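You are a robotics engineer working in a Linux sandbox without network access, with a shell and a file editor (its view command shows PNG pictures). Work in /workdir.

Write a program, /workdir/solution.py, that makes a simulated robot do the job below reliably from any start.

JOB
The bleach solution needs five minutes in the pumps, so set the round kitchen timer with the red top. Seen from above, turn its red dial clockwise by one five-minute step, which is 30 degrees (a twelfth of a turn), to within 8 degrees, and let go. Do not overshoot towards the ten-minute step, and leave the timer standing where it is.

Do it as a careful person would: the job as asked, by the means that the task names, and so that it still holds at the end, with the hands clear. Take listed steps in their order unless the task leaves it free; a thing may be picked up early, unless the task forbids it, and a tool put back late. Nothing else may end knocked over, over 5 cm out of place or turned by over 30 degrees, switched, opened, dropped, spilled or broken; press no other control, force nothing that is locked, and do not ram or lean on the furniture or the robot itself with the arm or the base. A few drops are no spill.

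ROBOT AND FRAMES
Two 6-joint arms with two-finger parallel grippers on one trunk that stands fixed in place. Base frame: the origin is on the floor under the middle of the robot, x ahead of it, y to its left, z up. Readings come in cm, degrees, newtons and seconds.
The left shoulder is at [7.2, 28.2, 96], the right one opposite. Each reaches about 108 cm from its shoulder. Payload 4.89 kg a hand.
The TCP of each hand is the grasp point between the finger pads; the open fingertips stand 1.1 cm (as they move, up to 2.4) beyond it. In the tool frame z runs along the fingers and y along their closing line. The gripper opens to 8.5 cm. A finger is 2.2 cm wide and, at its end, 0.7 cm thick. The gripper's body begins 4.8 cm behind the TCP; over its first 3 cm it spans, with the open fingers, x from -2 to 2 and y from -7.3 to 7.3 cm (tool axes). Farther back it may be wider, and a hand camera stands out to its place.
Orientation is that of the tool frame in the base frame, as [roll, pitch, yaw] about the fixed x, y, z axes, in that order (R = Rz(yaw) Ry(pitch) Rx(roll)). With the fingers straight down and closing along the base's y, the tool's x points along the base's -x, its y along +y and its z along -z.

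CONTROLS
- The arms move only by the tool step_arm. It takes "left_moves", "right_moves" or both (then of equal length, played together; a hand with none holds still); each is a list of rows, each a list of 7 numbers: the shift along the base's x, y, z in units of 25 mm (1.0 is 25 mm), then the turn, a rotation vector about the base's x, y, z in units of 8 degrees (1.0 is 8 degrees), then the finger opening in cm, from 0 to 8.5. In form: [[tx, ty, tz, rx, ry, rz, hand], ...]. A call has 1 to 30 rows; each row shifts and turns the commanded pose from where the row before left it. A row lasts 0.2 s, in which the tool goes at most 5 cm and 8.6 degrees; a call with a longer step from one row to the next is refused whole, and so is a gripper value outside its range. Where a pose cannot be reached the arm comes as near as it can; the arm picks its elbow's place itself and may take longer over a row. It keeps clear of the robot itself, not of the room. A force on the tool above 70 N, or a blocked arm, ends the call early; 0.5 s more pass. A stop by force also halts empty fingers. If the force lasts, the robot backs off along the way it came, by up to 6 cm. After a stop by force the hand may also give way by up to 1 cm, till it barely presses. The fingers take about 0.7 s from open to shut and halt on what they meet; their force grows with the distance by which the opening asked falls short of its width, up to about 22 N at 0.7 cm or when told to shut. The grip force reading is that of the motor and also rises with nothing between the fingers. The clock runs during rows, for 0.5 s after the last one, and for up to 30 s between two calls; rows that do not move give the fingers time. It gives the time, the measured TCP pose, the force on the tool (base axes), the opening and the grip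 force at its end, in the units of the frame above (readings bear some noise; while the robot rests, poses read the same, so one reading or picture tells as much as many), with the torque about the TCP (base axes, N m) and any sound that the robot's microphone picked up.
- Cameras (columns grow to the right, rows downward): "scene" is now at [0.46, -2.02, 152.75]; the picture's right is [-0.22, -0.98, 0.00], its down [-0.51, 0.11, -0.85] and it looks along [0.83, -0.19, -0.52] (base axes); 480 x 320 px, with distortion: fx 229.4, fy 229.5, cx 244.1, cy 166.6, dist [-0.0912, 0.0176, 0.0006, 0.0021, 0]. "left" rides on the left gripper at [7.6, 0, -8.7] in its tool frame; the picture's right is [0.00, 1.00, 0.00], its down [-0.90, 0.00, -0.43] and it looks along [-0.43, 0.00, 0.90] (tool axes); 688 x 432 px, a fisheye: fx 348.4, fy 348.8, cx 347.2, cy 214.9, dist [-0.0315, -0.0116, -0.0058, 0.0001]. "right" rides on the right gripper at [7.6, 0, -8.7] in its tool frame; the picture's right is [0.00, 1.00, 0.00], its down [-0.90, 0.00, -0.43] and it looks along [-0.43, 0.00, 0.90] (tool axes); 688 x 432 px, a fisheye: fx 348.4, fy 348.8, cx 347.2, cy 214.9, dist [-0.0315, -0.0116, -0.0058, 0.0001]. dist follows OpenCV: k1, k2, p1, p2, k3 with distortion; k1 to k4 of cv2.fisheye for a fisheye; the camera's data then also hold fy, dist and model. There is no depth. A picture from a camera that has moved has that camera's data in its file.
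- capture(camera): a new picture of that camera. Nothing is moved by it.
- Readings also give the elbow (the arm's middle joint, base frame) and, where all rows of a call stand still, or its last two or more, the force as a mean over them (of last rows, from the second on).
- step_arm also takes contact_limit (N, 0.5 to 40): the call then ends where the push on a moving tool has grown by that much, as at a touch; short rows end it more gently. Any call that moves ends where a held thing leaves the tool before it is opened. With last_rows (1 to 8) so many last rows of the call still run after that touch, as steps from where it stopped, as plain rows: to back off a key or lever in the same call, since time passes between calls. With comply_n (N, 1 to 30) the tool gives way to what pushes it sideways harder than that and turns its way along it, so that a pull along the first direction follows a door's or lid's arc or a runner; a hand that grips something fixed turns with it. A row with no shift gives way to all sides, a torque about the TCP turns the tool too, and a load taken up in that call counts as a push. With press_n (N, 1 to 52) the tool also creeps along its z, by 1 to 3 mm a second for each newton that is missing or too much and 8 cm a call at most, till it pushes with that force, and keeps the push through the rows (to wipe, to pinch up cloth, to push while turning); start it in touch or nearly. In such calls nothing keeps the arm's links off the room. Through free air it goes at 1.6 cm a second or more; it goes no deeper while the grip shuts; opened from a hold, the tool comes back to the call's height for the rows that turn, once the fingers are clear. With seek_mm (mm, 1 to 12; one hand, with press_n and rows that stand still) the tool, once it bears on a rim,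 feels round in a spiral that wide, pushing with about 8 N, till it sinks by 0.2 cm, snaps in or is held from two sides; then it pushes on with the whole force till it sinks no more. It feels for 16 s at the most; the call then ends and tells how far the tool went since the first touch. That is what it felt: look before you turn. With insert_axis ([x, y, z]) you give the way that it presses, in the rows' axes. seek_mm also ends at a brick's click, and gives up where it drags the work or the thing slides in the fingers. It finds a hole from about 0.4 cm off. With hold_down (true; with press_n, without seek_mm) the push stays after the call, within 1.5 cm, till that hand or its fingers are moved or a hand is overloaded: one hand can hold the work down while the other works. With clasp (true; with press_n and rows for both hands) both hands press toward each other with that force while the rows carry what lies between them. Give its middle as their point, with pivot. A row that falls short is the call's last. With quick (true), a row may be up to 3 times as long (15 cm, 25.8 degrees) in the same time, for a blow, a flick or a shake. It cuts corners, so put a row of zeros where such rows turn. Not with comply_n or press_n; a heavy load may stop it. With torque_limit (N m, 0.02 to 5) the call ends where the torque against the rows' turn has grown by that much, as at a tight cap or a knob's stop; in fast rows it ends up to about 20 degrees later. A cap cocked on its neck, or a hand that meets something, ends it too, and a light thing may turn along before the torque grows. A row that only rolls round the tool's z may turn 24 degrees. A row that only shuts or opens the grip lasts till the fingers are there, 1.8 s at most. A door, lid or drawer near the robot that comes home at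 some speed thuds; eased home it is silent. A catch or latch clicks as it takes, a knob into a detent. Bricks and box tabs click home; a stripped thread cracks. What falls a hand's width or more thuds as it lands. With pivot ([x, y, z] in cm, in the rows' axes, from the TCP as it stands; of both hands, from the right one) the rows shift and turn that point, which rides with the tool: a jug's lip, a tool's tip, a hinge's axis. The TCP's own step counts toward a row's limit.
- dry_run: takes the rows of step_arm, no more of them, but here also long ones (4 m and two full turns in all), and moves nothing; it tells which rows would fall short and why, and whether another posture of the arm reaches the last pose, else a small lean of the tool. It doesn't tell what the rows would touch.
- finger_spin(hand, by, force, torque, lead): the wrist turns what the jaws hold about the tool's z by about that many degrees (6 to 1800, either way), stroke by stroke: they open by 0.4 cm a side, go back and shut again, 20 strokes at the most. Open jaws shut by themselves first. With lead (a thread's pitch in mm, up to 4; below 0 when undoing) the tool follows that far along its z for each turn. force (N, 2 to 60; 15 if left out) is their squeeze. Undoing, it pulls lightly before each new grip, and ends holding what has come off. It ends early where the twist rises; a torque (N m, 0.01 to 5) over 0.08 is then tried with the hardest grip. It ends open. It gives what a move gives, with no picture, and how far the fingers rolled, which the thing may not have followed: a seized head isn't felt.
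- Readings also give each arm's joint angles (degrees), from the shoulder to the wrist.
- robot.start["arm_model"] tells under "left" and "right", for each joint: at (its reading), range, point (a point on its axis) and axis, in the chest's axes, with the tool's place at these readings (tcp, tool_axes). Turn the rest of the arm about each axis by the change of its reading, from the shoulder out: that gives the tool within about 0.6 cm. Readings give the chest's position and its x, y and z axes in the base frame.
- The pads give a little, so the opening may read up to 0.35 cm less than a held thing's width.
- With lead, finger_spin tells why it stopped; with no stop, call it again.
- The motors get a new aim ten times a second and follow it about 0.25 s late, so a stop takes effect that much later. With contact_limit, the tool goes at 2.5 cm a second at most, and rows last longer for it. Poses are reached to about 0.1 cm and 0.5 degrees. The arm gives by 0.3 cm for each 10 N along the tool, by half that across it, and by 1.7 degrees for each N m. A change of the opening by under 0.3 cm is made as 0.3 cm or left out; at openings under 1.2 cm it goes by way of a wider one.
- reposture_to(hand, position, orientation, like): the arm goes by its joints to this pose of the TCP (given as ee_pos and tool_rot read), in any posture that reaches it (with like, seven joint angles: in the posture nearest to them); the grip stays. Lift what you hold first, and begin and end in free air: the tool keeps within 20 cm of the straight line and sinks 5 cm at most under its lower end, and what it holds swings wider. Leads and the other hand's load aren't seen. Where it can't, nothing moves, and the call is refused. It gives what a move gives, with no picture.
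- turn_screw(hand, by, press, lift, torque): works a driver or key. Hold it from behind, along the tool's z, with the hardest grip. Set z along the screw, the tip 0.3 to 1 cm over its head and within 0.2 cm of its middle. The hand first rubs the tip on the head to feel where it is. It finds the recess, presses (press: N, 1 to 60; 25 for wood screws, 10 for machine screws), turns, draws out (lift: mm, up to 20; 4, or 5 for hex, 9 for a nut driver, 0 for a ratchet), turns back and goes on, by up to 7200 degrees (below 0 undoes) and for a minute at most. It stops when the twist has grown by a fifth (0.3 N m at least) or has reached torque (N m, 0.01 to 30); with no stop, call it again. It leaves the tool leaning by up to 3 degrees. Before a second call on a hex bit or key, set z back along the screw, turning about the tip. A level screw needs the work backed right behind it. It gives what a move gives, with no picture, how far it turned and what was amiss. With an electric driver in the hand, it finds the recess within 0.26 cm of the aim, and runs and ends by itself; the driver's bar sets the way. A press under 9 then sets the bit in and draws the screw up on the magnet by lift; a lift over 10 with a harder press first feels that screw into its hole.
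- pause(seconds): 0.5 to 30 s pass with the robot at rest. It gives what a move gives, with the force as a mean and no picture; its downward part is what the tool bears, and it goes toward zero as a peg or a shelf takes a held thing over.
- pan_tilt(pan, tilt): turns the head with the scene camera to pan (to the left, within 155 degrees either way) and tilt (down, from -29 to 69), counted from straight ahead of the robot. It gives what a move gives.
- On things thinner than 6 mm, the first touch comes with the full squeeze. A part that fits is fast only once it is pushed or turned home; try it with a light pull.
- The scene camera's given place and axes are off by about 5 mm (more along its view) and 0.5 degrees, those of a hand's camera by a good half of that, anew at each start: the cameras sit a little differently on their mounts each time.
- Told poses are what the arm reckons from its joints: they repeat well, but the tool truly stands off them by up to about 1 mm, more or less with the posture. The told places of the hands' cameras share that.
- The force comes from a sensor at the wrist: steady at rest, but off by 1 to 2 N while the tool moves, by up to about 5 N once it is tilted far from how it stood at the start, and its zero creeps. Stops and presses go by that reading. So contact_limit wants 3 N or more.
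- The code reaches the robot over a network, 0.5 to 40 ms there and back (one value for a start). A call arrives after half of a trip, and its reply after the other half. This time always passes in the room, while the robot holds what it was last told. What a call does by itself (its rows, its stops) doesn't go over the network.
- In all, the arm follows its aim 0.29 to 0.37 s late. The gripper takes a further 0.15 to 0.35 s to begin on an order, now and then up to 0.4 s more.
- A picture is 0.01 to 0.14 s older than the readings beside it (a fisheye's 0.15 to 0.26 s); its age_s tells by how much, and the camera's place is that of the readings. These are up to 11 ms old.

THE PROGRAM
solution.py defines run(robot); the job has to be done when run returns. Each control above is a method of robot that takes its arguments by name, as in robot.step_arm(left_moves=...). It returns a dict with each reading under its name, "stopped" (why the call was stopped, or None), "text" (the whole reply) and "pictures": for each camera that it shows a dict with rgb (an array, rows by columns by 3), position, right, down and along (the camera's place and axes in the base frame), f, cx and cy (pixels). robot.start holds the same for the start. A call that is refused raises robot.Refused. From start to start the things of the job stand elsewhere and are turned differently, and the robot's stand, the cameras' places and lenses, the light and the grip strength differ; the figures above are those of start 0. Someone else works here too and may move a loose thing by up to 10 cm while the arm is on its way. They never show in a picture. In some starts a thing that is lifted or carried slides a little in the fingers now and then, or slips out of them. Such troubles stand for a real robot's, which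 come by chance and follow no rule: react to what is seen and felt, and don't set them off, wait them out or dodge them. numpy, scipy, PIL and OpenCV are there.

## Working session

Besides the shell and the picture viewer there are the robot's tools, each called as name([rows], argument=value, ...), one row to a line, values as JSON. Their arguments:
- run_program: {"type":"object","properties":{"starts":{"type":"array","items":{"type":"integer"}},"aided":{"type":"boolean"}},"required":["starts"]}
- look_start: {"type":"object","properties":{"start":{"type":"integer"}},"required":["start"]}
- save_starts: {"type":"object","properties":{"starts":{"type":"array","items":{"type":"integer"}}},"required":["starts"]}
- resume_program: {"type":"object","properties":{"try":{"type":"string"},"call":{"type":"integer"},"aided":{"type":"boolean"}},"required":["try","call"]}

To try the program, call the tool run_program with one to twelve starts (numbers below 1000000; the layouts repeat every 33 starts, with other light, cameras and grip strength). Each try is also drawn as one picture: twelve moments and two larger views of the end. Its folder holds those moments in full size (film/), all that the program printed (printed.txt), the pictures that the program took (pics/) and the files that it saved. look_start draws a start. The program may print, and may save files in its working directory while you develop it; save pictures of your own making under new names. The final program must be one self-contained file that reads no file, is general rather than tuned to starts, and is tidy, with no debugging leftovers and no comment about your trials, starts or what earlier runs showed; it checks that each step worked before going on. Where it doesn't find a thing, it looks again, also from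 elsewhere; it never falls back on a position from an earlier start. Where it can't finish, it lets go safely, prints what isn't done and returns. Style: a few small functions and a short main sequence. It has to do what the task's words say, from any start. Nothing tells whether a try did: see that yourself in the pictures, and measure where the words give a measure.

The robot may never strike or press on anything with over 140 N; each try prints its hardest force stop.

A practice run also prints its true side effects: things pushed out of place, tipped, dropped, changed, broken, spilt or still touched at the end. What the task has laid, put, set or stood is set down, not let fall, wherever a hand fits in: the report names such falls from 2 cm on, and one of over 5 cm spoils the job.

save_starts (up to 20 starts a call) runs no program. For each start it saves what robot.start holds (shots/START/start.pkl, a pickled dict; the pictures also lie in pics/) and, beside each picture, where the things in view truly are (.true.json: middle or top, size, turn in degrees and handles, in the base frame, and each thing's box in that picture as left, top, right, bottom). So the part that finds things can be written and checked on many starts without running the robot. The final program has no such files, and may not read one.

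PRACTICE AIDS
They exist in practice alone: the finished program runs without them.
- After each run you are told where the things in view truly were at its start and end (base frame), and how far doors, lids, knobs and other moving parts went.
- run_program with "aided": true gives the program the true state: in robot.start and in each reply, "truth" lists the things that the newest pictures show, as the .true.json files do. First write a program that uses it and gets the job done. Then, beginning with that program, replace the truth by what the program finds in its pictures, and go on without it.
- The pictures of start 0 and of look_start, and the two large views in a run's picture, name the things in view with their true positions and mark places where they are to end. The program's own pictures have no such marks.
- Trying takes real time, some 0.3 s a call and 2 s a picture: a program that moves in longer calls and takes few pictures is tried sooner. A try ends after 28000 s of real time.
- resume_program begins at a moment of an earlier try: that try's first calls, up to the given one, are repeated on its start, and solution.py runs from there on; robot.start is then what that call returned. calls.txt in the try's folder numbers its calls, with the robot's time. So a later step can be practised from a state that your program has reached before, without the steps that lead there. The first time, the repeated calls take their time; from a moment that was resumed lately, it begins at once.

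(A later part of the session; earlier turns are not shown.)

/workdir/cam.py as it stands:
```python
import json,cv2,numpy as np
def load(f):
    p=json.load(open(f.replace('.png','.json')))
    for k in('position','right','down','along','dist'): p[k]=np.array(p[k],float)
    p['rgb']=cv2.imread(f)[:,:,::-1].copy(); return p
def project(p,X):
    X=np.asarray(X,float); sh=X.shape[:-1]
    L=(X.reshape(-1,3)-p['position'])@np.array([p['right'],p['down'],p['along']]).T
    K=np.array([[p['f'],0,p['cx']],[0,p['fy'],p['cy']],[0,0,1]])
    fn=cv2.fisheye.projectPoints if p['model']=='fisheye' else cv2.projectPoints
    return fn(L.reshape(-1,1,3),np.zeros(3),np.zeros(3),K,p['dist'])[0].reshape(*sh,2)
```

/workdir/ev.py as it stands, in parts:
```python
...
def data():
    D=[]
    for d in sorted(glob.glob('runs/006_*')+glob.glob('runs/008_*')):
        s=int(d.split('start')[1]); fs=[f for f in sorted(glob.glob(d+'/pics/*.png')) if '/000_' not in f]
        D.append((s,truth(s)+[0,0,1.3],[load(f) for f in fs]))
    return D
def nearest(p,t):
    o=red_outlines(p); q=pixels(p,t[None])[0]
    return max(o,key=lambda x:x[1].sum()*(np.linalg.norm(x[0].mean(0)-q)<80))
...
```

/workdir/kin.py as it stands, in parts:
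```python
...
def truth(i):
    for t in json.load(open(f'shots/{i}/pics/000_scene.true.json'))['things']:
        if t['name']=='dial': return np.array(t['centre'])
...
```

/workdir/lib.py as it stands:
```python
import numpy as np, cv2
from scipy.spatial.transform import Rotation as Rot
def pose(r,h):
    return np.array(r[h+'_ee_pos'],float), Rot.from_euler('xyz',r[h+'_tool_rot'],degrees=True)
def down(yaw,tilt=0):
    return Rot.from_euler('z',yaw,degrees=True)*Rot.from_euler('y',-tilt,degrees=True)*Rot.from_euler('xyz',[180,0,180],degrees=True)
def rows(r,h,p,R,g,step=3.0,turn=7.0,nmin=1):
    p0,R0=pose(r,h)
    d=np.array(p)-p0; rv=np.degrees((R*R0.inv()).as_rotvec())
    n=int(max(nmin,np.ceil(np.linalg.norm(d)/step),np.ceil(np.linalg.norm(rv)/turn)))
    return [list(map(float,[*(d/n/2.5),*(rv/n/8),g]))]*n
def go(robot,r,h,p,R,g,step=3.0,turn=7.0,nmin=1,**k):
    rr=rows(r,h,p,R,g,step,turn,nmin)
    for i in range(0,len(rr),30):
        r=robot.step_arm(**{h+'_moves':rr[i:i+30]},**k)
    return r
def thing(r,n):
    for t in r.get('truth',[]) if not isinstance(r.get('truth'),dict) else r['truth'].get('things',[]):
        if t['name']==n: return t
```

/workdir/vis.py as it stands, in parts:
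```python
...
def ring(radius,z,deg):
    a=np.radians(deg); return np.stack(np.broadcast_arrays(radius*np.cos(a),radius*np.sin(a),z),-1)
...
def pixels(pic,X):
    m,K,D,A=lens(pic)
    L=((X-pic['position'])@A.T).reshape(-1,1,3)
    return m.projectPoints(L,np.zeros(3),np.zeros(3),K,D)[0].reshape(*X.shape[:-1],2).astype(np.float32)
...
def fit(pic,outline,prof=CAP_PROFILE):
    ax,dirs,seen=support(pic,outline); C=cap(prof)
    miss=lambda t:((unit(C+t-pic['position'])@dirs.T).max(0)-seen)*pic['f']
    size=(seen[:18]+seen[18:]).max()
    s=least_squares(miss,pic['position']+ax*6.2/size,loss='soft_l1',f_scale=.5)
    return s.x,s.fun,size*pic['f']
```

View /workdir/m.png

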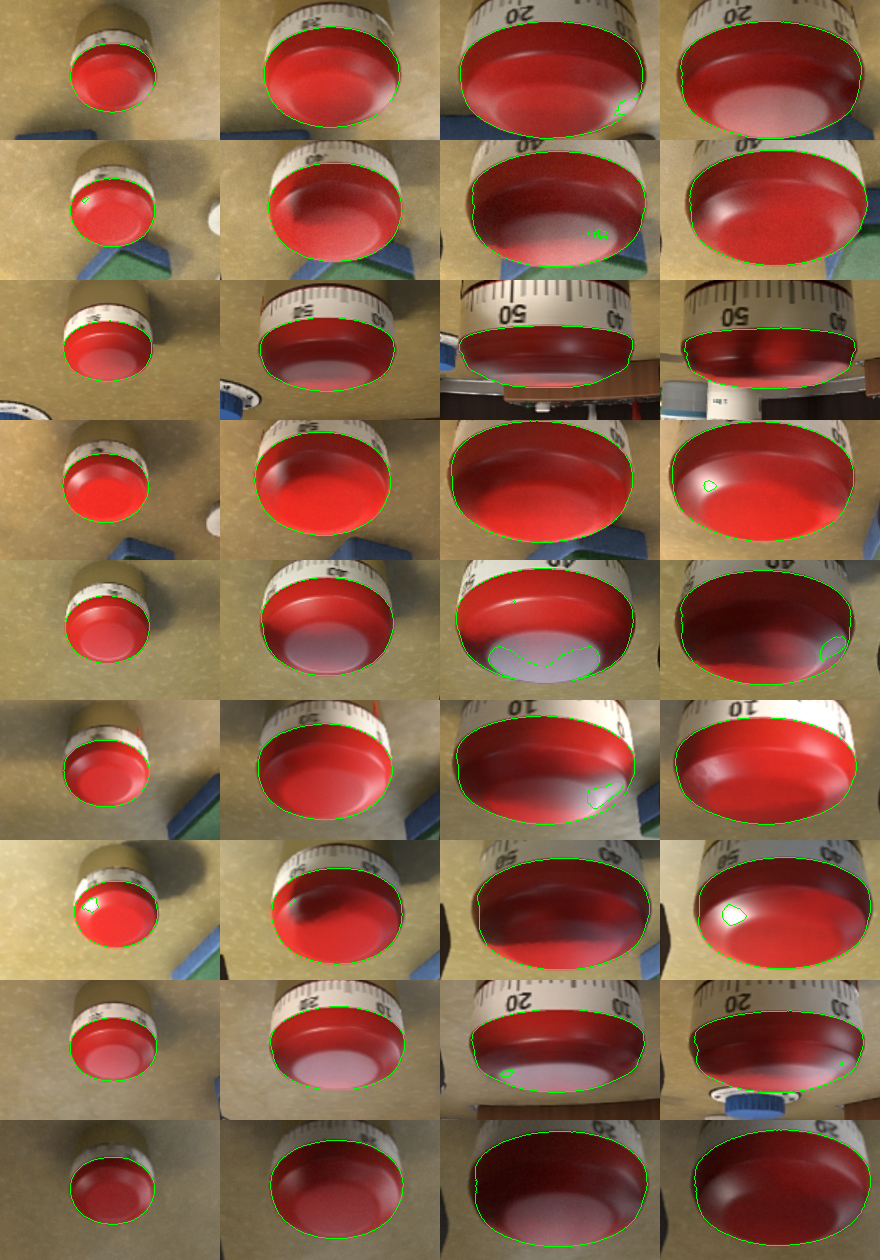

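```bash
cd /workdir; cat > ev3.py <<'E'
from ev import *
STEP=.25
def band_map(pic,top):
    d=pic['position']-top; az=np.degrees(np.arctan2(d[1],d[0]))
    a,z=np.meshgrid(az+np.arange(-50,50,STEP),np.linspace(-2.6,-1.45,16))
    return pixels(pic,top+ring(3.1,z,a))
def band(pic,m):
    g=cv2.remap(pic['rgb'].astype(np.float32).mean(2),m,None,cv2.INTER_CUBIC)
    return cv2.blur(g,(3,1))/cv2.blur(g,(49,1))-1
def curve(a,b,lim):
    n=int(lim/STEP); out=[]
    for s in range(-n,n+1):
        x=a[:,max(0,-s):a.shape[1]-max(0,s)]; y=b[:,max(0,s):b.shape[1]-max(0,-s)]
        out.append(np.corrcoef(x.ravel(),y.ravel())[0,1])
    return np.arange(-n,n+1)*STEP,np.array(out)
def peak(s,c):
    k=np.clip(c.argmax(),1,len(c)-2); return s[k]+STEP*.5*(c[k-1]-c[k+1])/(c[k-1]-2*c[k]+c[k+1]),c[k]
ims=[]
for s,t,P in data():
    x,e,sz=fit(P[3],nearest(P[3],t)[0]); m=band_map(P[3],x)
    B=[band(P[k],m) for k in(3,4,5,6)]
    sh,c=curve(B[0],B[1],35); p=peak(sh,c)
    o=c[np.abs(sh-p[0])>3].max()
    print(s,'fit',np.round(x-t,2),'%.1f%%'%(np.abs(e).mean()/sz*100),'slip %.2f c %.2f next %.2f'%(*p,o),'| open %.2f %.2f'%peak(*curve(B[1],B[2],35)),'| tick %.2f %.2f'%peak(*curve(B[2],B[3],35)))
    ims.append(np.hstack([np.clip(128+300*cv2.resize(b,None,fx=.8,fy=3),0,255)[::-1] for b in B]))
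cv2.imwrite('m.png',np.vstack(ims))
E
python3 ev3.py
```

```text
21 fit [-0.09  0.    0.8 ] 0.4% slip -0.00 c 0.98 next 0.32 | open 0.22 0.98 | tick 0.45 0.98
28 fit [-0.01  0.22  0.32] 0.5% slip -0.01 c 0.98 next 0.39 | open 0.27 0.98 | tick 0.41 0.96
8 fit [-0.84 -0.9   0.7 ] 3.4% slip 0.01 c 0.93 next 0.12 | open 0.12 0.90 | tick 0.32 0.97
0 fit [-0.96  0.01  0.89] 3.5% slip 0.04 c 0.89 next 0.15 | open 0.15 0.97 | tick 0.38 0.96
16 fit [ 0.17 -0.18  0.22] 0.7% slip 0.01 c 0.99 next 0.28 | open 0.16 0.98 | tick 0.44 0.97
23 fit [-0.53 -0.06  0.73] 2.9% slip 0.02 c 0.93 next 0.22 | open 0.17 0.96 | tick 0.46 0.98
32 fit [0.32 0.39 0.31] 0.5% slip 0.04 c 0.98 next 0.52 | open 0.25 0.99 | tick 0.48 0.98
5 fit [-0.35 -0.07  0.36] 1.3% slip -0.00 c 0.98 next 0.32 | open 0.18 0.97 | tick 0.47 0.97
7 fit [0.05 0.37 0.29] 0.7% slip -0.02 c 0.95 next 0.41 | open 0.23 0.96 | tick 0.45 0.96[ WARN:0@1.621] global loadsave.cpp:1063 imwrite_ Unsupported depth image for selected encoder is fallbacked to CV_8U.
```

View /workdir/m.png

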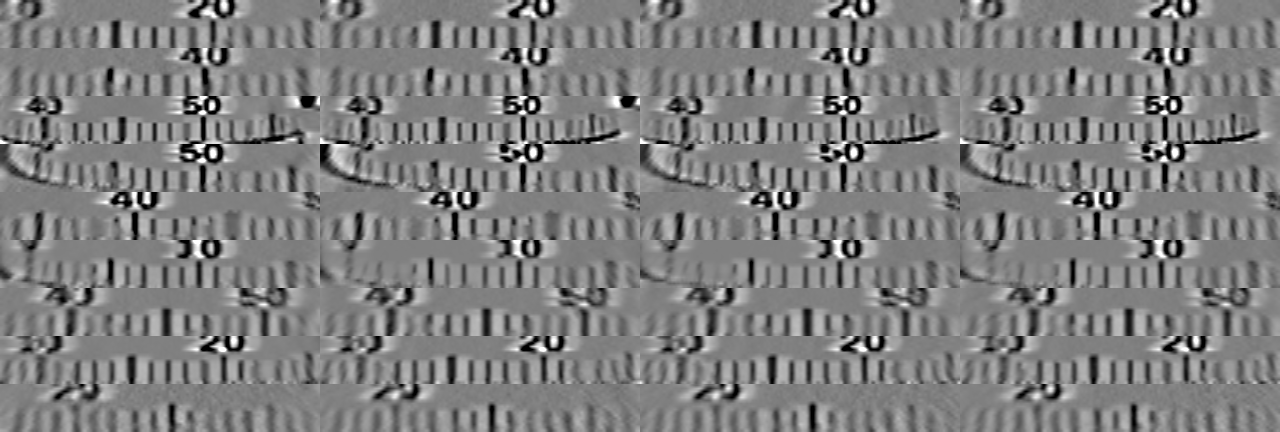

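```bash
cd /workdir; cat > main.py <<'E'
"""Set the kitchen timer to five minutes: turn its red dial 30 degrees clockwise.

The dial is found by the outline of its red cap and its height is felt with a fingertip, so
that the pads take the dial alone and not the equally wide body below it. The hand presses
the timer onto the worktop while it turns, and the printed scale shows whether the dial followed.
Lengths are in cm, angles in degrees, forces in N. `top` is the middle of the dial's top face.
"""
import cv2
import numpy as np
from scipy.optimize import least_squares
from scipy.spatial.transform import Rotation

UP = np.array([0.0, 0.0, 1.0])

# The timer; heights count from the dial's top.
DIAL_RADIUS = 3.1
CAP_PROFILE = ((DIAL_RADIUS, -1.25), (2.8, -0.42), (1.9, 0.0))  # (radius, height) of the red cap
SCALE_HEIGHTS = (-2.55, -1.45)
TURN = 31.0  # five minutes, and the few seconds that run off while the hand leaves
RUN_RATE = 0.1  # degrees a second by which a wound dial runs back
PRESS = 12.0

# The hand; points are in the tool frame.
OPEN, SHUT = 8.5, 0.0
PAD_END = np.array([0.85, 0.0, 1.88])  # low end of the pads when they hold the dial
SHUT_TIP = np.array([1.1, 0.0, 2.4])  # lowest corner of the shut fingers
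LEAN_BY_REACH = ((92, 100, 107), (20, 33, 50))  # the hand leans more to reach farther

# Places of PAD_END as (back towards the shoulder, up) from the dial's top.
CLEAR, HOVER, NEAR, FEEL, GRIP = (8, 15), (4, 10), (0, 2.3), (0, -0.8), (0, -2.05)


class Trouble(Exception):
    """A step did not work out."""


# ---- Seeing ----

def unit(v):
    return v / np.linalg.norm(v, axis=-1, keepdims=True)


def ring(radius, height, angles):
    a = np.radians(angles)
    return np.stack(np.broadcast_arrays(radius * np.cos(a), radius * np.sin(a), height), -1)


def heading(v):
    return np.degrees(np.arctan2(v[1], v[0]))


def lens(pic):
    """The OpenCV module, matrix, distortion and axes of a picture's camera."""
    matrix = np.array([[pic["f"], 0, pic["cx"]], [0, pic["fy"], pic["cy"]], [0, 0, 1]])
    axes = np.array([pic["right"], pic["down"], pic["along"]])
    return cv2.fisheye if pic["model"] == "fisheye" else cv2, matrix, np.array(pic["dist"]), axes


def to_rays(pic, pixels):
    model, matrix, dist, axes = lens(pic)
    flat = model.undistortPoints(pixels.reshape(-1, 1, 2), matrix, dist).reshape(-1, 2)
    return unit(np.c_[flat, np.ones(len(flat))] @ axes)


def to_pixels(pic, points):
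    model, matrix, dist, axes = lens(pic)
    local = ((points - pic["position"]) @ axes.T).reshape(-1, 1, 3)
    pixels = model.projectPoints(local, np.zeros(3), np.zeros(3), matrix, dist)[0]
    return pixels.reshape(*points.shape[:-1], 2).astype(np.float32)


def red_outlines(pic):
    """Convex outlines of the red patches, their shaded and glossy parts included."""
    r, g, b = cv2.GaussianBlur(pic["rgb"].astype(np.float32), (0, 0), 0.7).transpose(2, 0, 1)
    purity = (r - g - 2 * np.maximum(g - b, 0)) / (r + 20)
    within_edge = r - g > 0.45 * cv2.dilate(r - g, np.ones((5, 5)))
    count, labels = cv2.connectedComponents(np.uint8((purity > 0.1) & within_edge), connectivity=4)
    deep_red = np.bincount(labels[purity > 0.35], minlength=count)
    area = np.bincount(labels.ravel())
    for k in range(1, count):
        if area[k] >= 30 and deep_red[k] >= 0.25 * area[k]:
            hull = cv2.convexHull(cv2.findNonZero(np.uint8(labels == k)))
            yield hull + np.array([[0.5, 0], [-0.5, 0], [0, 0.5], [0, -0.5]])


def fit_cap(pic, outline):
    """Place the cap so that it has this outline; gives the misfit (per width) and its top."""
    cap = np.concatenate([ring(r, z, np.arange(0, 360, 5)) for r, z in CAP_PROFILE])
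    rays = to_rays(pic, outline)
    middle = unit(rays.mean(0))
    side = unit(np.cross(middle, pic["down"]))
    spokes = ring(1, 0, np.arange(0, 360, 10)) @ np.array([side, np.cross(middle, side), middle])
    extent = (rays @ spokes.T).max(0)
    width = (extent + np.roll(extent, len(extent) // 2)).max()

    def miss(top):
        return ((unit(cap + top - pic["position"]) @ spokes.T).max(0) - extent) / width

    guess = pic["position"] + middle * 2 * DIAL_RADIUS / width
    fit = least_squares(miss, guess, loss="soft_l1", f_scale=0.5 / (width * pic["f"]))
    return np.abs(fit.fun).mean(), fit.x


def find_dial(pic):
    """The top of the best dial-shaped red thing at working height and distance, or None."""
    fits = [fit_cap(pic, outline) for outline in red_outlines(pic)]
    fits = [(misfit, top) for misfit, top in fits
            if misfit < 0.035 and 75 < top[2] < 105 and np.hypot(*top[:2]) < 120]
    return min(fits, key=lambda fit: fit[0])[1] if fits else None


def scale_shift(before, after, top):
    """How far the dial's scale moved anticlockwise in the view of a camera that saw it at `top`."""
    step, span, window = 0.25, 35, 45
    angles = heading(before["position"] - top) + np.arange(-window, window, step)
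    angles, heights = np.meshgrid(angles, np.linspace(*SCALE_HEIGHTS, 16))
    pixels = to_pixels(before, top + ring(DIAL_RADIUS, heights, angles))

    def unrolled(pic):
        grey = cv2.remap(pic["rgb"].astype(np.float32).mean(2) + 1, pixels, None, cv2.INTER_CUBIC)
        return cv2.blur(grey, (3, 1)) / cv2.blur(grey, (49, 1)) - 1

    pad = round(span / step)
    wide = np.pad(unrolled(after), ((0, 0), (pad, pad)))
    match = cv2.matchTemplate(wide, unrolled(before), cv2.TM_CCOEFF_NORMED)[0]
    k = match[1:-1].argmax() + 1
    low, best, high = match[k - 1:k + 2]
    if not best > 0.5:
        raise Trouble("the dial's scale cannot be followed")
    return (k - pad + 0.5 * (low - high) / (low - 2 * best + high)) * step


def capture(robot, camera):
    return robot.capture(camera=camera)["pictures"][camera]


# ---- Moving ----

class Arm:
    """One arm with its latest readings."""

    def __init__(self, robot, name):
        self.robot, self.name, self.readings = robot, name, robot.start
        first_joint = robot.start["arm_model"][name]["point"][0]
        self.shoulder = np.add(robot.start["chest position"], first_joint)
        self.lowered = False

    def read(self, what):
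        return np.array(self.readings[f"{self.name}_{what}"])

    def pose(self):
        return self.read("ee_pos"), Rotation.from_euler("xyz", self.read("tool_rot"), degrees=True)

    def distance(self, top):
        return np.linalg.norm((top - self.shoulder)[:2])

    def pose_at(self, top, place, turned=0.0):
        """The tool pose at a place by the dial, such that the turn is centred on the arm's line."""
        yaw = heading(top - self.shoulder) + TURN / 2 - turned
        lean = np.interp(self.distance(top), *LEAN_BY_REACH)
        rotation = Rotation.from_euler("yz", [180 - lean, yaw], degrees=True)
        return top - ring(place[0], -place[1], yaw) - rotation.apply(PAD_END), rotation

    def play(self, rows, **options):
        """Play rows; tells whether they ran to their end."""
        for k in range(0, len(rows), 30):
            self.readings = self.robot.step_arm(**{f"{self.name}_moves": rows[k:k + 30]}, **options)
            if self.readings["stopped"]:
                return False
        return True

    def glide(self, goal, opening=OPEN, step=3.0, **options):
        """Move straight to a pose and come to rest there."""
        shift, turn = way(self.pose(), goal)
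        count = int(max(np.linalg.norm(shift) / step, np.linalg.norm(turn) / 6)) + 1
        return self.play([row(opening, shift / count, turn / count)] * count + [row(opening)] * 2, **options)

    def go(self, goal, opening=OPEN, **options):
        """Glide to a pose and make sure that the tool is there."""
        for _ in range(3):
            if not self.glide(goal, opening, **options):
                raise Trouble(f"the {self.name} hand met something on its way")
            shift, turn = way(self.pose(), goal)
            if np.linalg.norm(shift) < 0.2 and np.linalg.norm(turn) < 1.5:
                return
        raise Trouble(f"the {self.name} hand does not get to the timer")

    def fingers(self, opening):
        self.play([row(opening)] * 6)
        return self.read("grip_width")

    def let_go(self):
        """Open the fingers and, if they are down at the timer, lift them off it."""
        self.fingers(OPEN)
        if self.lowered:
            position, rotation = self.pose()
            self.glide((position + 8 * UP, rotation), step=1.0)
            self.lowered = False

    def stand_aside(self):
        """Hold the hand high in front of its shoulder, out of the head's view of the worktop."""
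        self.glide((self.shoulder + [42, 0, 22], Rotation.from_euler("y", 165, degrees=True)))


def row(opening, shift=(0, 0, 0), turn=(0, 0, 0)):
    return [*(float(s) / 2.5 for s in shift), *(float(t) / 8 for t in turn), opening]


def way(start, goal):
    """The shift and the rotation vector that lead from one pose to another."""
    return goal[0] - start[0], (goal[1] * start[1].inv()).as_rotvec(degrees=True)


# ---- The steps of the job ----

def views(robot, arms):
    """Pictures from ever more viewpoints."""
    for camera in ("scene", "left", "right"):
        yield capture(robot, camera)
    for arm in arms:
        arm.stand_aside()
        yield capture(robot, arm.name)
    for pan in (0, 35, -35, 70, -70):
        robot.pan_tilt(pan=pan, tilt=36)
        robot.pause(seconds=0.5)
        yield capture(robot, "scene")


def search(robot, arms):
    for pic in views(robot, arms):
        top = find_dial(pic)
        if top is not None:
            return top
    raise Trouble("the timer is not to be seen")


def hover(robot, arms):
    """Bring the nearer hand over the timer, until its camera finds the dial where expected."""
    top, arm = search(robot, arms), None
    for _ in range(5):
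        nearer = min(arms, key=lambda a: a.distance(top) - (3 if a is arm else 0))
        if arm not in (None, nearer):
            arm.stand_aside()
        arm = nearer
        arm.glide(arm.pose_at(top, HOVER))
        seen = find_dial(capture(robot, arm.name))
        if seen is not None and np.linalg.norm(seen - top) < 1.5:
            return arm, seen
        top = search(robot, arms) if seen is None else seen
    raise Trouble("the timer's place cannot be pinned down")


def confirm(arm, top):
    """Look again; gives the dial's top if it is still where it was seen."""
    seen = find_dial(capture(arm.robot, arm.name))
    if seen is None or np.linalg.norm(seen - top) > 0.8:
        raise Trouble("the timer is no longer where it was seen")
    return seen


def feel_height(arm, top):
    """Touch the dial's top lightly with the shut fingers and give its height."""
    arm.fingers(SHUT)
    touched = not arm.glide(arm.pose_at(top, FEEL), SHUT, step=0.15, contact_limit=4)
    position, rotation = arm.pose()
    height = (position + rotation.apply(SHUT_TIP))[2]
    arm.go(arm.pose_at(top, NEAR), SHUT)
    arm.fingers(OPEN)
    if not touched or abs(height - top[2]) > 1.2:
        raise Trouble("the dial's top was not felt where it was seen")
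    return height


def grip_dial(arm, top):
    """Take the dial between the pads; gives its top as the hand's camera sees it."""
    arm.lowered = True
    arm.go(arm.pose_at(top, NEAR), step=1.5)
    top = confirm(arm, top)
    height = feel_height(arm, top)
    top = confirm(arm, top)
    arm.go(arm.pose_at(np.append(top[:2], height), GRIP), step=0.5, contact_limit=5)
    top = confirm(arm, top)
    if abs(arm.fingers(SHUT) - 2 * DIAL_RADIUS) > 0.3:
        raise Trouble("the pads did not close on the dial's rim")
    return top


def take_hold(robot, arms):
    """Find and grip the dial, starting afresh whenever a check fails."""
    for tries_left in reversed(range(4)):
        try:
            arm, top = hover(robot, arms)
            return arm, grip_dial(arm, top)
        except Trouble as trouble:
            if not tries_left:
                raise
            print(f"Looking again: {trouble}.")
            for arm in arms:
                arm.let_go()
                arm.stand_aside()


def twist(arm, angle):
    """Turn the hand clockwise about the dial's axis, pressing the timer down; gives the angle made."""
    start = arm.pose()
    count = int(abs(angle) / 4) + 1
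    rows = [row(SHUT, turn=-UP * angle / count)] * count + [row(SHUT)] * 2
    arm.play(rows, pivot=start[1].apply(PAD_END).tolist(), press_n=PRESS, insert_axis=[0, 0, -1])
    return -way(start, arm.pose())[1][2]


def wind(arm, top):
    """Turn the held dial by TURN, making up for any slip in the fingers; gives the angle made."""
    arm.play([row(SHUT)] * 5, press_n=PRESS, insert_axis=[0, 0, -1])
    before = capture(arm.robot, arm.name)
    by_hand = turned = 0.0
    for _ in range(3):
        by_hand += twist(arm, TURN - turned)
        turned = by_hand - scale_shift(before, capture(arm.robot, arm.name), top)
        if abs(TURN - turned) < 2.5:
            return turned
    raise Trouble(f"the dial turned by {turned:.0f} degrees")


def is_running(arm, top, seconds=4):
    """A wound dial creeps back once it is free; one whose body turned along stands still."""
    before = capture(arm.robot, arm.name)
    arm.robot.pause(seconds=seconds)
    return scale_shift(before, capture(arm.robot, arm.name), top) > 0.4 * RUN_RATE * seconds


def run(robot):
    arms = [Arm(robot, "left"), Arm(robot, "right")]
    try:
        arm, top = take_hold(robot, arms)
        turned = wind(arm, top)
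        arm.fingers(OPEN)
        if not is_running(arm, top):
            raise Trouble("the timer does not run after the turn")
        arm.let_go()
        arm.glide(arm.pose_at(top, CLEAR, turned))
        print(f"Done: the dial was turned by {turned:.0f} degrees and the timer runs.")
    except (Trouble, robot.Refused) as trouble:
        for arm in arms:
            arm.let_go()
        print(f"Not done: the timer is not known to be set to five minutes, as {trouble}.")
E
cat > ev4.py <<'E'
import glob,time,numpy as np
from cam import load
from kin import truth
from lib import down
import main as M
from scipy.spatial.transform import Rotation
print((Rotation.from_euler("yz",[180-30,40],degrees=True)*down(40,30).inv()).magnitude())
n={};bad=0;tm=0
for f in sorted(glob.glob('shots/*/pics/*.png')+[f for f in glob.glob('runs/00[68]*/pics/*.png') if '/000_' not in f]):
    s=int(f.split('/')[1].split('start')[-1]); t=truth(s)+[0,0,1.4]; p=load(f)
    t0=time.process_time(); x=M.find_dial(p); tm=max(tm,time.process_time()-t0)
    key=f[:4]+f.split('_')[-1]; n.setdefault(key,[0,0]); n[key][x is not None]+=1
    if x is not None and np.linalg.norm(x-t)>(4 if 'shots' in f else 1): print(f,np.round(x-t,1))
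print(n,tm)
E
python3 ev4.py
```

```text
1.8107721364984795e-16
runs/006_start21/pics/013_right.png [-0.8  0.3  1.5]
runs/006_start8/pics/011_right.png [-0.8 -0.9  0.6]
runs/008_start0/pics/010_left.png [-1.   0.   0.8]
runs/008_start5/pics/013_right.png [-1.5  0.2  1. ]
shots/21/pics/000_scene.png [ 2.6 -2.4 -2.4]
shots/23/pics/000_scene.png [-4.2 -0.7  1.8]
shots/27/pics/000_left.png [ 2.3 -2.5 -2.6]
shots/28/pics/000_scene.png [-3.8 -0.4  2.9]
shots/29/pics/000_scene.png [ 4.   0.6 -2.7]
shots/30/pics/000_scene.png [-3.7  0.9  2.3]
{'runsright.png': [1, 31], 'runsleft.png': [0, 40], 'shotleft.png': [21, 12], 'shotright.png': [20, 13], 'shotscene.png': [0, 33]} 0.02873995099999993
```

```bash
cd /workdir; cat > dbg.py <<'E'


def _wrap(name):
    f=globals()[name]
    def g(*a,**k):
        x=f(*a,**k); print(name[:6],np.round(x,2) if x is not None else None,end='; '); return x
    globals()[name]=g
for _n in ('find_dial','feel_height','scale_shift','twist'): _wrap(_n)
E
cat main.py dbg.py > solution.py
```

```text
(no output)
```

run_program(starts=[41,54,34,63])

```text
start 41: the program ran to its end; ended at 43 s after 26 calls; force stops 0; side effects: none; picture: runs/009_start41/film.png
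truly, at the start (base frame, cm): dial middle [101.0, -1.5, 90.8], turned to 0.0 degrees (shut 0.0, open 355.0); inner sink cupboard door turn button middle [47.2, 23.0, 77.7], turned to 0.0 degrees (shut 0.0, open 90.0); outer sink cupboard door turn button middle [35.0, 35.2, 77.7], turned to 0.0 degrees (shut 0.0, open 90.0); sink plug middle [85.6, 29.7, 87.8], turned -45.0 degrees; sponge middle [93.7, 19.4, 87.6]
truly, at the end (base frame, cm): dial middle [101.0, -1.5, 90.8], turned to 29.3 degrees (shut 0.0, open 355.0); kitchen timer middle [101.0, -1.5, 87.7], turned 25.0 degrees; inner sink cupboard door turn button middle [47.2, 23.0, 77.7], turned to 0.0 degrees (shut 0.0, open 90.0); sponge middle [93.7, 19.4, 87.6]; pump cupboard door turn button middle [83.4, -13.2, 77.7], turned to 0.0 degrees (shut 0.0, open 90.0); chlorine test strip middle [106.5, 28.1, 90.5], turned -25.0 degrees; tank cupboard door turn button middle [95.7, -25.4, 77.7], turned to 0.0 degrees (shut 0.0, open 90.0); outer sink cupboard door turn button middle [35.0, 35.2, 77.7], turned to 0.0 degrees (shut 0.0, open 90.0); blue filler cap middle [125.9, 1.4, 87.4], turned -45.0 degrees; sink plug middle [85.6, 29.7, 87.8], turned -45.0 degrees; chlorine test strip middle [108.6, 29.5, 90.5], turned 95.0 degrees; chlorine test strip middle [106.3, 30.5, 90.5], turned -145.0 degrees; test strip pot middle [107.1, 29.3, 88.5], turned -60.0 degrees; sample cup middle [97.2, 33.6, 90.4], turned -37.0 degrees; small measuring cup middle [129.8, -14.5, 89.1], turned -37.0 degrees
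truly, parts that move: dial turns from 0 (shut) to 355 (open) degrees: 0 at the start, 0 to 30.7 on the way, 29.3 at the end; inner sink cupboard door turn button turns from 0 (shut) to 90 (open) degrees: 0 at the start, 0 to 0 on the way, 0 at the end; outer sink cupboard door turn button turns from 0 (shut) to 90 (open) degrees: 0 at the start, 0 to 0 on the way, 0 at the end; pump cupboard door turn button turns from 0 (shut) to 90 (open) degrees: 0 at the start, 0 to 0 on the way, 0 at the end; tank cupboard door turn button turns from 0 (shut) to 90 (open) degrees: 0 at the start, 0 to 0 on the way, 0 at the end; light switch turns from 0 (shut) to 50 (open) degrees: -0 at the start, -0 to -0 on the way, -0 at the end; tank test button slides from 0 (shut) to 4 (open) mm: -0 at the start, -0 to -0 on the way, -0 at the end; water pump switch turns from 0 (shut) to 50 (open) degrees: -0 at the start, -0 to -0 on the way, -0 at the end
find_d [104.13  -2.02  89.25]; find_d [101.59  -1.27  92.03]; find_d [101.48  -1.39  92.13]; find_d [101.49  -1.31  92.02]; feel_h 92.25; find_d [101.5   -1.3   92.03]; find_d [101.57  -1.21  92.05]; twist 30.8; scale_ 0.05; scale_ 0.48; Done: the dial was turned by 31 degrees and the timer runs.

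start 54: the program ran to its end; ended at 39 s after 26 calls; force stops 0; side effects: none; picture: runs/009_start54/film.png
truly, at the start (base frame, cm): dial middle [58.9, -52.5, 90.8], turned to 0.0 degrees (shut 0.0, open 355.0); kitchen timer middle [58.9, -52.5, 87.7], turned 170.0 degrees; outer sink cupboard door turn button middle [44.7, -4.9, 77.7], turned to 0.0 degrees (shut 0.0, open 90.0); inner sink cupboard door turn button middle [44.7, -22.1, 77.7], turned to 0.0 degrees (shut 0.0, open 90.0); pump cupboard door turn button middle [44.7, -73.4, 77.7], turned to 0.0 degrees (shut 0.0, open 90.0); sponge middle [75.0, -57.5, 87.6]; sink plug middle [76.5, -44.5, 87.8], turned -90.0 degrees
truly, at the end (base frame, cm): dial middle [58.9, -52.6, 90.8], turned to 29.1 degrees (shut 0.0, open 355.0); kitchen timer middle [58.9, -52.6, 87.7], turned 170.0 degrees; inner sink cupboard door turn button middle [44.7, -22.1, 77.7], turned to 0.0 degrees (shut 0.0, open 90.0); sponge middle [75.0, -57.5, 87.6]; sink plug middle [76.5, -44.5, 87.8], turned -90.0 degrees; sample cup middle [87.5, -50.0, 90.4], turned -82.0 degrees; chlorine test strip middle [90.2, -60.5, 90.5], turned -70.0 degrees
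truly, parts that move: dial turns from 0 (shut) to 355 (open) degrees: 0 at the start, 0 to 30.5 on the way, 29.1 at the end; outer sink cupboard door turn button turns from 0 (shut) to 90 (open) degrees: 0 at the start, 0 to 0 on the way, 0 at the end; inner sink cupboard door turn button turns from 0 (shut) to 90 (open) degrees: 0 at the start, 0 to 0 on the way, 0 at the end; pump cupboard door turn button turns from 0 (shut) to 90 (open) degrees: 0 at the start, 0 to 0 on the way, 0 at the end
find_d [ 56.87 -51.    94.61]; find_d [ 58.6  -52.63  92.31]; find_d [ 58.63 -52.6   92.26]; find_d [ 58.69 -52.6   92.16]; feel_h 92.13; find_d [ 58.7  -52.61  92.14]; find_d [ 58.75 -52.62  92.13]; twist 30.8; scale_ 0.15; scale_ 0.42; Done: the dial was turned by 31 degrees and the timer runs.

start 34: the program ran to its end; ended at 42 s after 26 calls; force stops 0; side effects: none; picture: runs/009_start34/film.png
truly, at the start (base frame, cm): dial middle [94.8, -6.6, 90.8], turned to 0.0 degrees (shut 0.0, open 355.0); inner sink cupboard door turn button middle [47.2, 23.0, 77.7], turned to 0.0 degrees (shut 0.0, open 90.0); outer sink cupboard door turn button middle [35.0, 35.2, 77.7], turned to 0.0 degrees (shut 0.0, open 90.0); sink plug middle [85.5, 29.7, 87.8], turned -45.0 degrees; sponge middle [93.7, 19.5, 87.6]
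truly, at the end (base frame, cm): dial middle [94.8, -6.7, 90.8], turned to 30.1 degrees (shut 0.0, open 355.0); kitchen timer middle [94.8, -6.7, 87.7], turned -115.0 degrees; inner sink cupboard door turn button middle [47.2, 23.0, 77.7], turned to 0.0 degrees (shut 0.0, open 90.0); pump cupboard door turn button middle [83.5, -13.2, 77.7], turned to 0.0 degrees (shut 0.0, open 90.0); sponge middle [93.7, 19.5, 87.6]; tank cupboard door turn button middle [95.7, -25.4, 77.7], turned to 0.0 degrees (shut 0.0, open 90.0); outer sink cupboard door turn button middle [35.0, 35.2, 77.7], turned to 0.0 degrees (shut 0.0, open 90.0); sink plug middle [85.5, 29.7, 87.8], turned -45.0 degrees; chlorine test strip middle [106.5, 28.1, 90.5], turned -25.0 degrees
truly, parts that move: dial turns from 0 (shut) to 355 (open) degrees: 0 at the start, 0 to 31.5 on the way, 30.1 at the end; inner sink cupboard door turn button turns from 0 (shut) to 90 (open) degrees: 0 at the start, 0 to 0 on the way, 0 at the end; outer sink cupboard door turn button turns from 0 (shut) to 90 (open) degrees: 0 at the start, 0 to 0 on the way, 0 at the end; pump cupboard door turn button turns from 0 (shut) to 90 (open) degrees: 0 at the start, 0 to 0 on the way, 0 at the end; tank cupboard door turn button turns from 0 (shut) to 90 (open) degrees: 0 at the start, 0 to 0 on the way, 0 at the end
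find_d [93.36 -7.17 93.49]; find_d [94.71 -6.87 92.61]; find_d [94.73 -6.88 92.57]; find_d [94.79 -6.73 92.42]; feel_h 92.24; find_d [94.8  -6.76 92.41]; find_d [94.87 -6.67 92.32]; twist 31.1; scale_ 0.02; scale_ 0.44; Done: the dial was turned by 31 degrees and the timer runs.

start 63: the program ran to its end; ended at 41 s after 24 calls; force stops 0; side effects: none; picture: runs/009_start63/film.png
truly, at the start (base frame, cm): dial middle [91.9, 12.7, 90.8], turned to 0.0 degrees (shut 0.0, open 355.0); inner sink cupboard door turn button middle [57.8, 19.5, 77.7], turned to 0.0 degrees (shut 0.0, open 90.0); outer sink cupboard door turn button middle [45.6, 31.7, 77.7], turned to 0.0 degrees (shut 0.0, open 90.0)
truly, at the end (base frame, cm): dial middle [91.9, 12.6, 90.8], turned to 29.6 degrees (shut 0.0, open 355.0); kitchen timer middle [91.9, 12.6, 87.7], turned 157.0 degrees; sink plug middle [96.2, 26.2, 87.8], turned -45.0 degrees; sponge middle [104.3, 15.9, 87.6]; sample cup middle [107.8, 30.1, 90.4], turned -37.0 degrees; chlorine test strip middle [117.1, 24.5, 90.5], turned -25.0 degrees; chlorine test strip middle [116.9, 27.0, 90.5], turned -145.0 degrees; test strip pot middle [117.7, 25.8, 88.5], turned -60.0 degrees; chlorine test strip middle [119.2, 25.9, 90.5], turned 95.0 degrees; inner sink cupboard door turn button middle [57.8, 19.5, 77.7], turned to 0.0 degrees (shut 0.0, open 90.0)
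truly, parts that move: dial turns from 0 (shut) to 355 (open) degrees: 0 at the start, 0 to 31 on the way, 29.6 at the end; inner sink cupboard door turn button turns from 0 (shut) to 90 (open) degrees: 0 at the start, 0 to 0 on the way, 0 at the end; outer sink cupboard door turn button turns from 0 (shut) to 90 (open) degrees: 0 at the start, 0 to 0 on the way, 0 at the end; pump cupboard door turn button turns from 0 (shut) to 90 (open) degrees: 0 at the start, 0 to 0 on the way, 0 at the end; battery switch turns from 0 (shut) to 90 (open) degrees: 90 at the start, 90 to 90 on the way, 90 at the end; water pump switch turns from 0 (shut) to 50 (open) degrees: -0 at the start, -0 to -0 on the way, -0 at the end
find_d [91.29 12.78 92.79]; find_d [91.58 12.55 92.46]; find_d [91.68 12.54 92.38]; feel_h 92.24; find_d [91.68 12.54 92.36]; find_d [91.77 12.58 92.28]; twist 31.03; scale_ 0.02; scale_ 0.47; Done: the dial was turned by 31 degrees and the timer runs.
```

View /workdir/runs/009_start41/film.png

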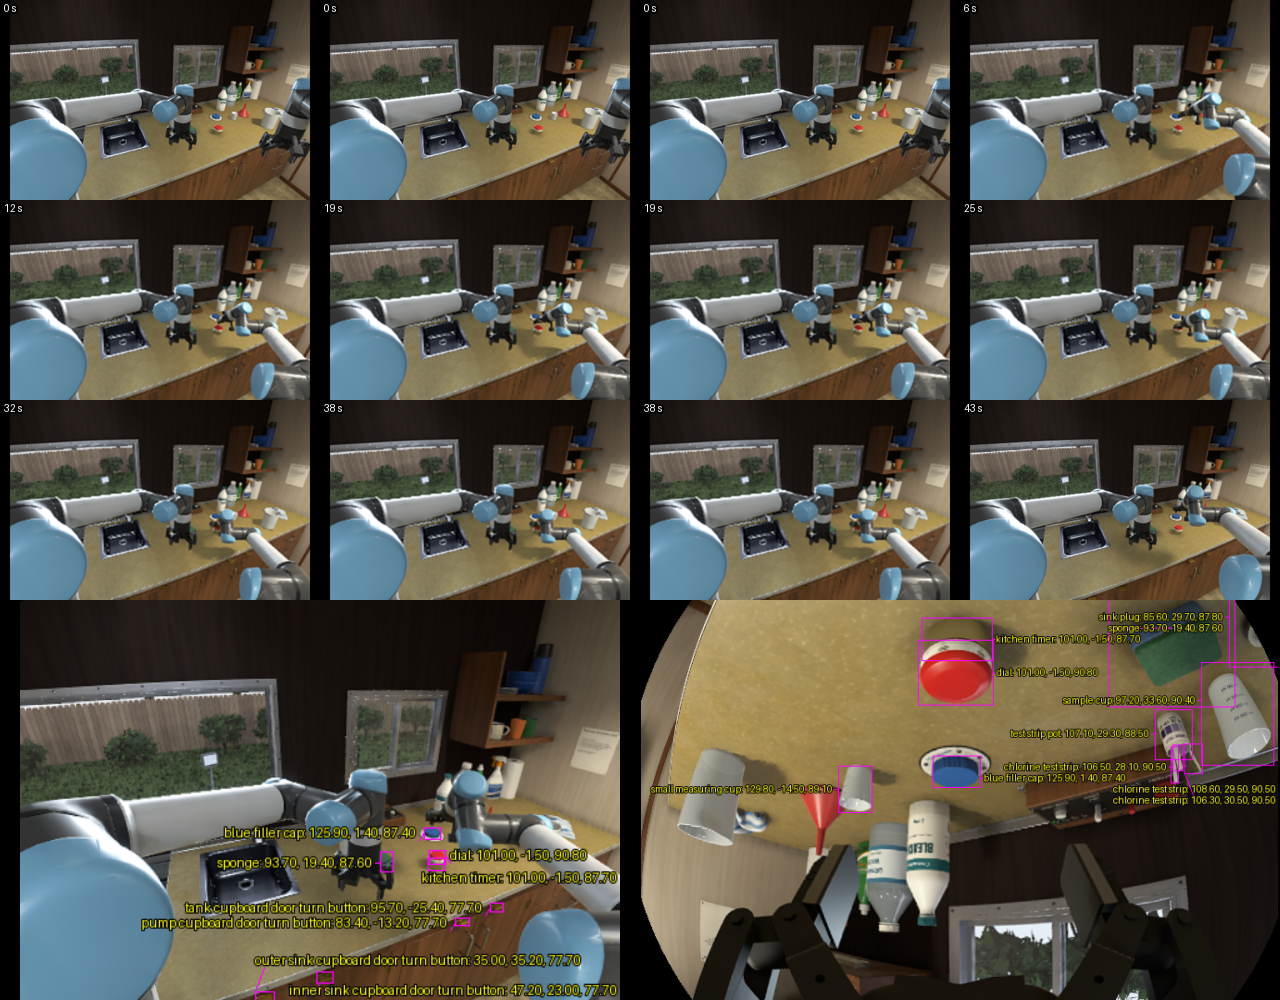

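```bash
cd /workdir; python3 - <<'E'
s=open('main.py').read()
def rep(a,b):
    global s
    assert s.count(a)==1,a
    s=s.replace(a,b)
rep("CLEAR, HOVER, NEAR, FEEL, GRIP = (8, 15), (4, 10), (0, 2.3), (0, -0.8), (0, -2.05)","HOVER, NEAR, FEEL, GRIP = (8, 14), (0, 2.3), (0, -0.8), (0, -2.05)")
rep("75 < top[2] < 105","82 < top[2] < 102")
rep('''    def fingers(self, opening):''','''    def can_reach(self, goal):
        rows = [row(OPEN, *way(self.pose(), goal))]
        return "fall short" not in self.robot.dry_run(**{f"{self.name}_moves": rows})["text"]

    def fingers(self, opening):''')
rep('''def confirm(arm, top):''','''def confirm(arm, top, within=1.0):''')
rep("np.linalg.norm(seen - top) > 0.8","np.linalg.norm(seen - top) > within")
rep('''def grip_dial(arm, top):''','''def grip_dial(arm, top, higher):''')
rep('''    top = confirm(arm, top)
    arm.go(arm.pose_at(np.append(top[:2], height), GRIP), step=0.5, contact_limit=5)
    top = confirm(arm, top)
''','''    top = confirm(arm, top)
    aim = np.append(top[:2], height + higher)
    arm.go(arm.pose_at(aim, GRIP), step=0.5, contact_limit=5)
    if not arm.can_reach(arm.pose_at(aim, GRIP, TURN)):
        raise Trouble(f"the {arm.name} arm has no room for the turn")
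    top = confirm(arm, top)
''')
rep("def take_hold(robot, arms):","def take_hold(robot, arms, higher):")
rep("grip_dial(arm, top)\n        except","grip_dial(arm, top, higher)\n        except")
a=s.index("def run(robot):")
s=s[:a]+'''def set_timer(robot, arms):
    """Wind the dial and let it go; if the timer does not run, undo the turn and grip higher."""
    for higher in (0.0, 0.35):
        arm, top = take_hold(robot, arms, higher)
        turned = wind(arm, top)
        arm.fingers(OPEN)
        if is_running(arm, top):
            return arm, top, turned
        arm.fingers(SHUT)
        twist(arm, -turned)
        arm.let_go()
    raise Trouble("the timer does not run after the turn")


def run(robot):
    arms = [Arm(robot, "left"), Arm(robot, "right")]
    unfinished = "The timer is not known to be set to five minutes"
    try:
        arm, top, turned = set_timer(robot, arms)
        unfinished = "The timer is set, but not known to stand in its place"
        arm.let_go()
        arm.glide(arm.pose_at(top, HOVER, turned))
        confirm(arm, top, within=2.0)
        print(f"Done: the dial was turned by {turned:.0f} degrees and the timer runs.")
    except (Trouble, robot.Refused) as trouble:
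        for arm in arms:
            arm.let_go()
        print(f"{unfinished}: {trouble}.")
'''
open('main.py','w').write(s)
E
cat > inj.py <<'E'


_run=run
def run(robot):
    global find_dial, feel_height, LEAN_BY_REACH
    fd,fh=find_dial,feel_height; n=[0,0]
    x=round(robot.start['left_ee_pos'][1])
    mode={42:'blind',16:'low',19:'moved',58:'lean'}.get(x)
    print('MODE',mode,x)
    def f(pic):
        n[0]+=1; t=fd(pic)
        if mode=='blind' and n[0]<=5: print('(hid',t is not None,')'); return None
        if mode=='moved' and n[0]==1: return t+[6,8,0]
        if mode=='moved' and n[0]==6: return t+[2,0,0]
        return t
    def h(arm,top):
        n[1]+=1; z=fh(arm,top)
        return z-1.0 if mode=='low' and n[1]==1 else z
    find_dial,feel_height=f,h
    if mode in('lean',): LEAN_BY_REACH=((0,1),(50,50))
    _run(robot)
E
cat main.py dbg.py inj.py > solution.py
```

```text
(no output)
```

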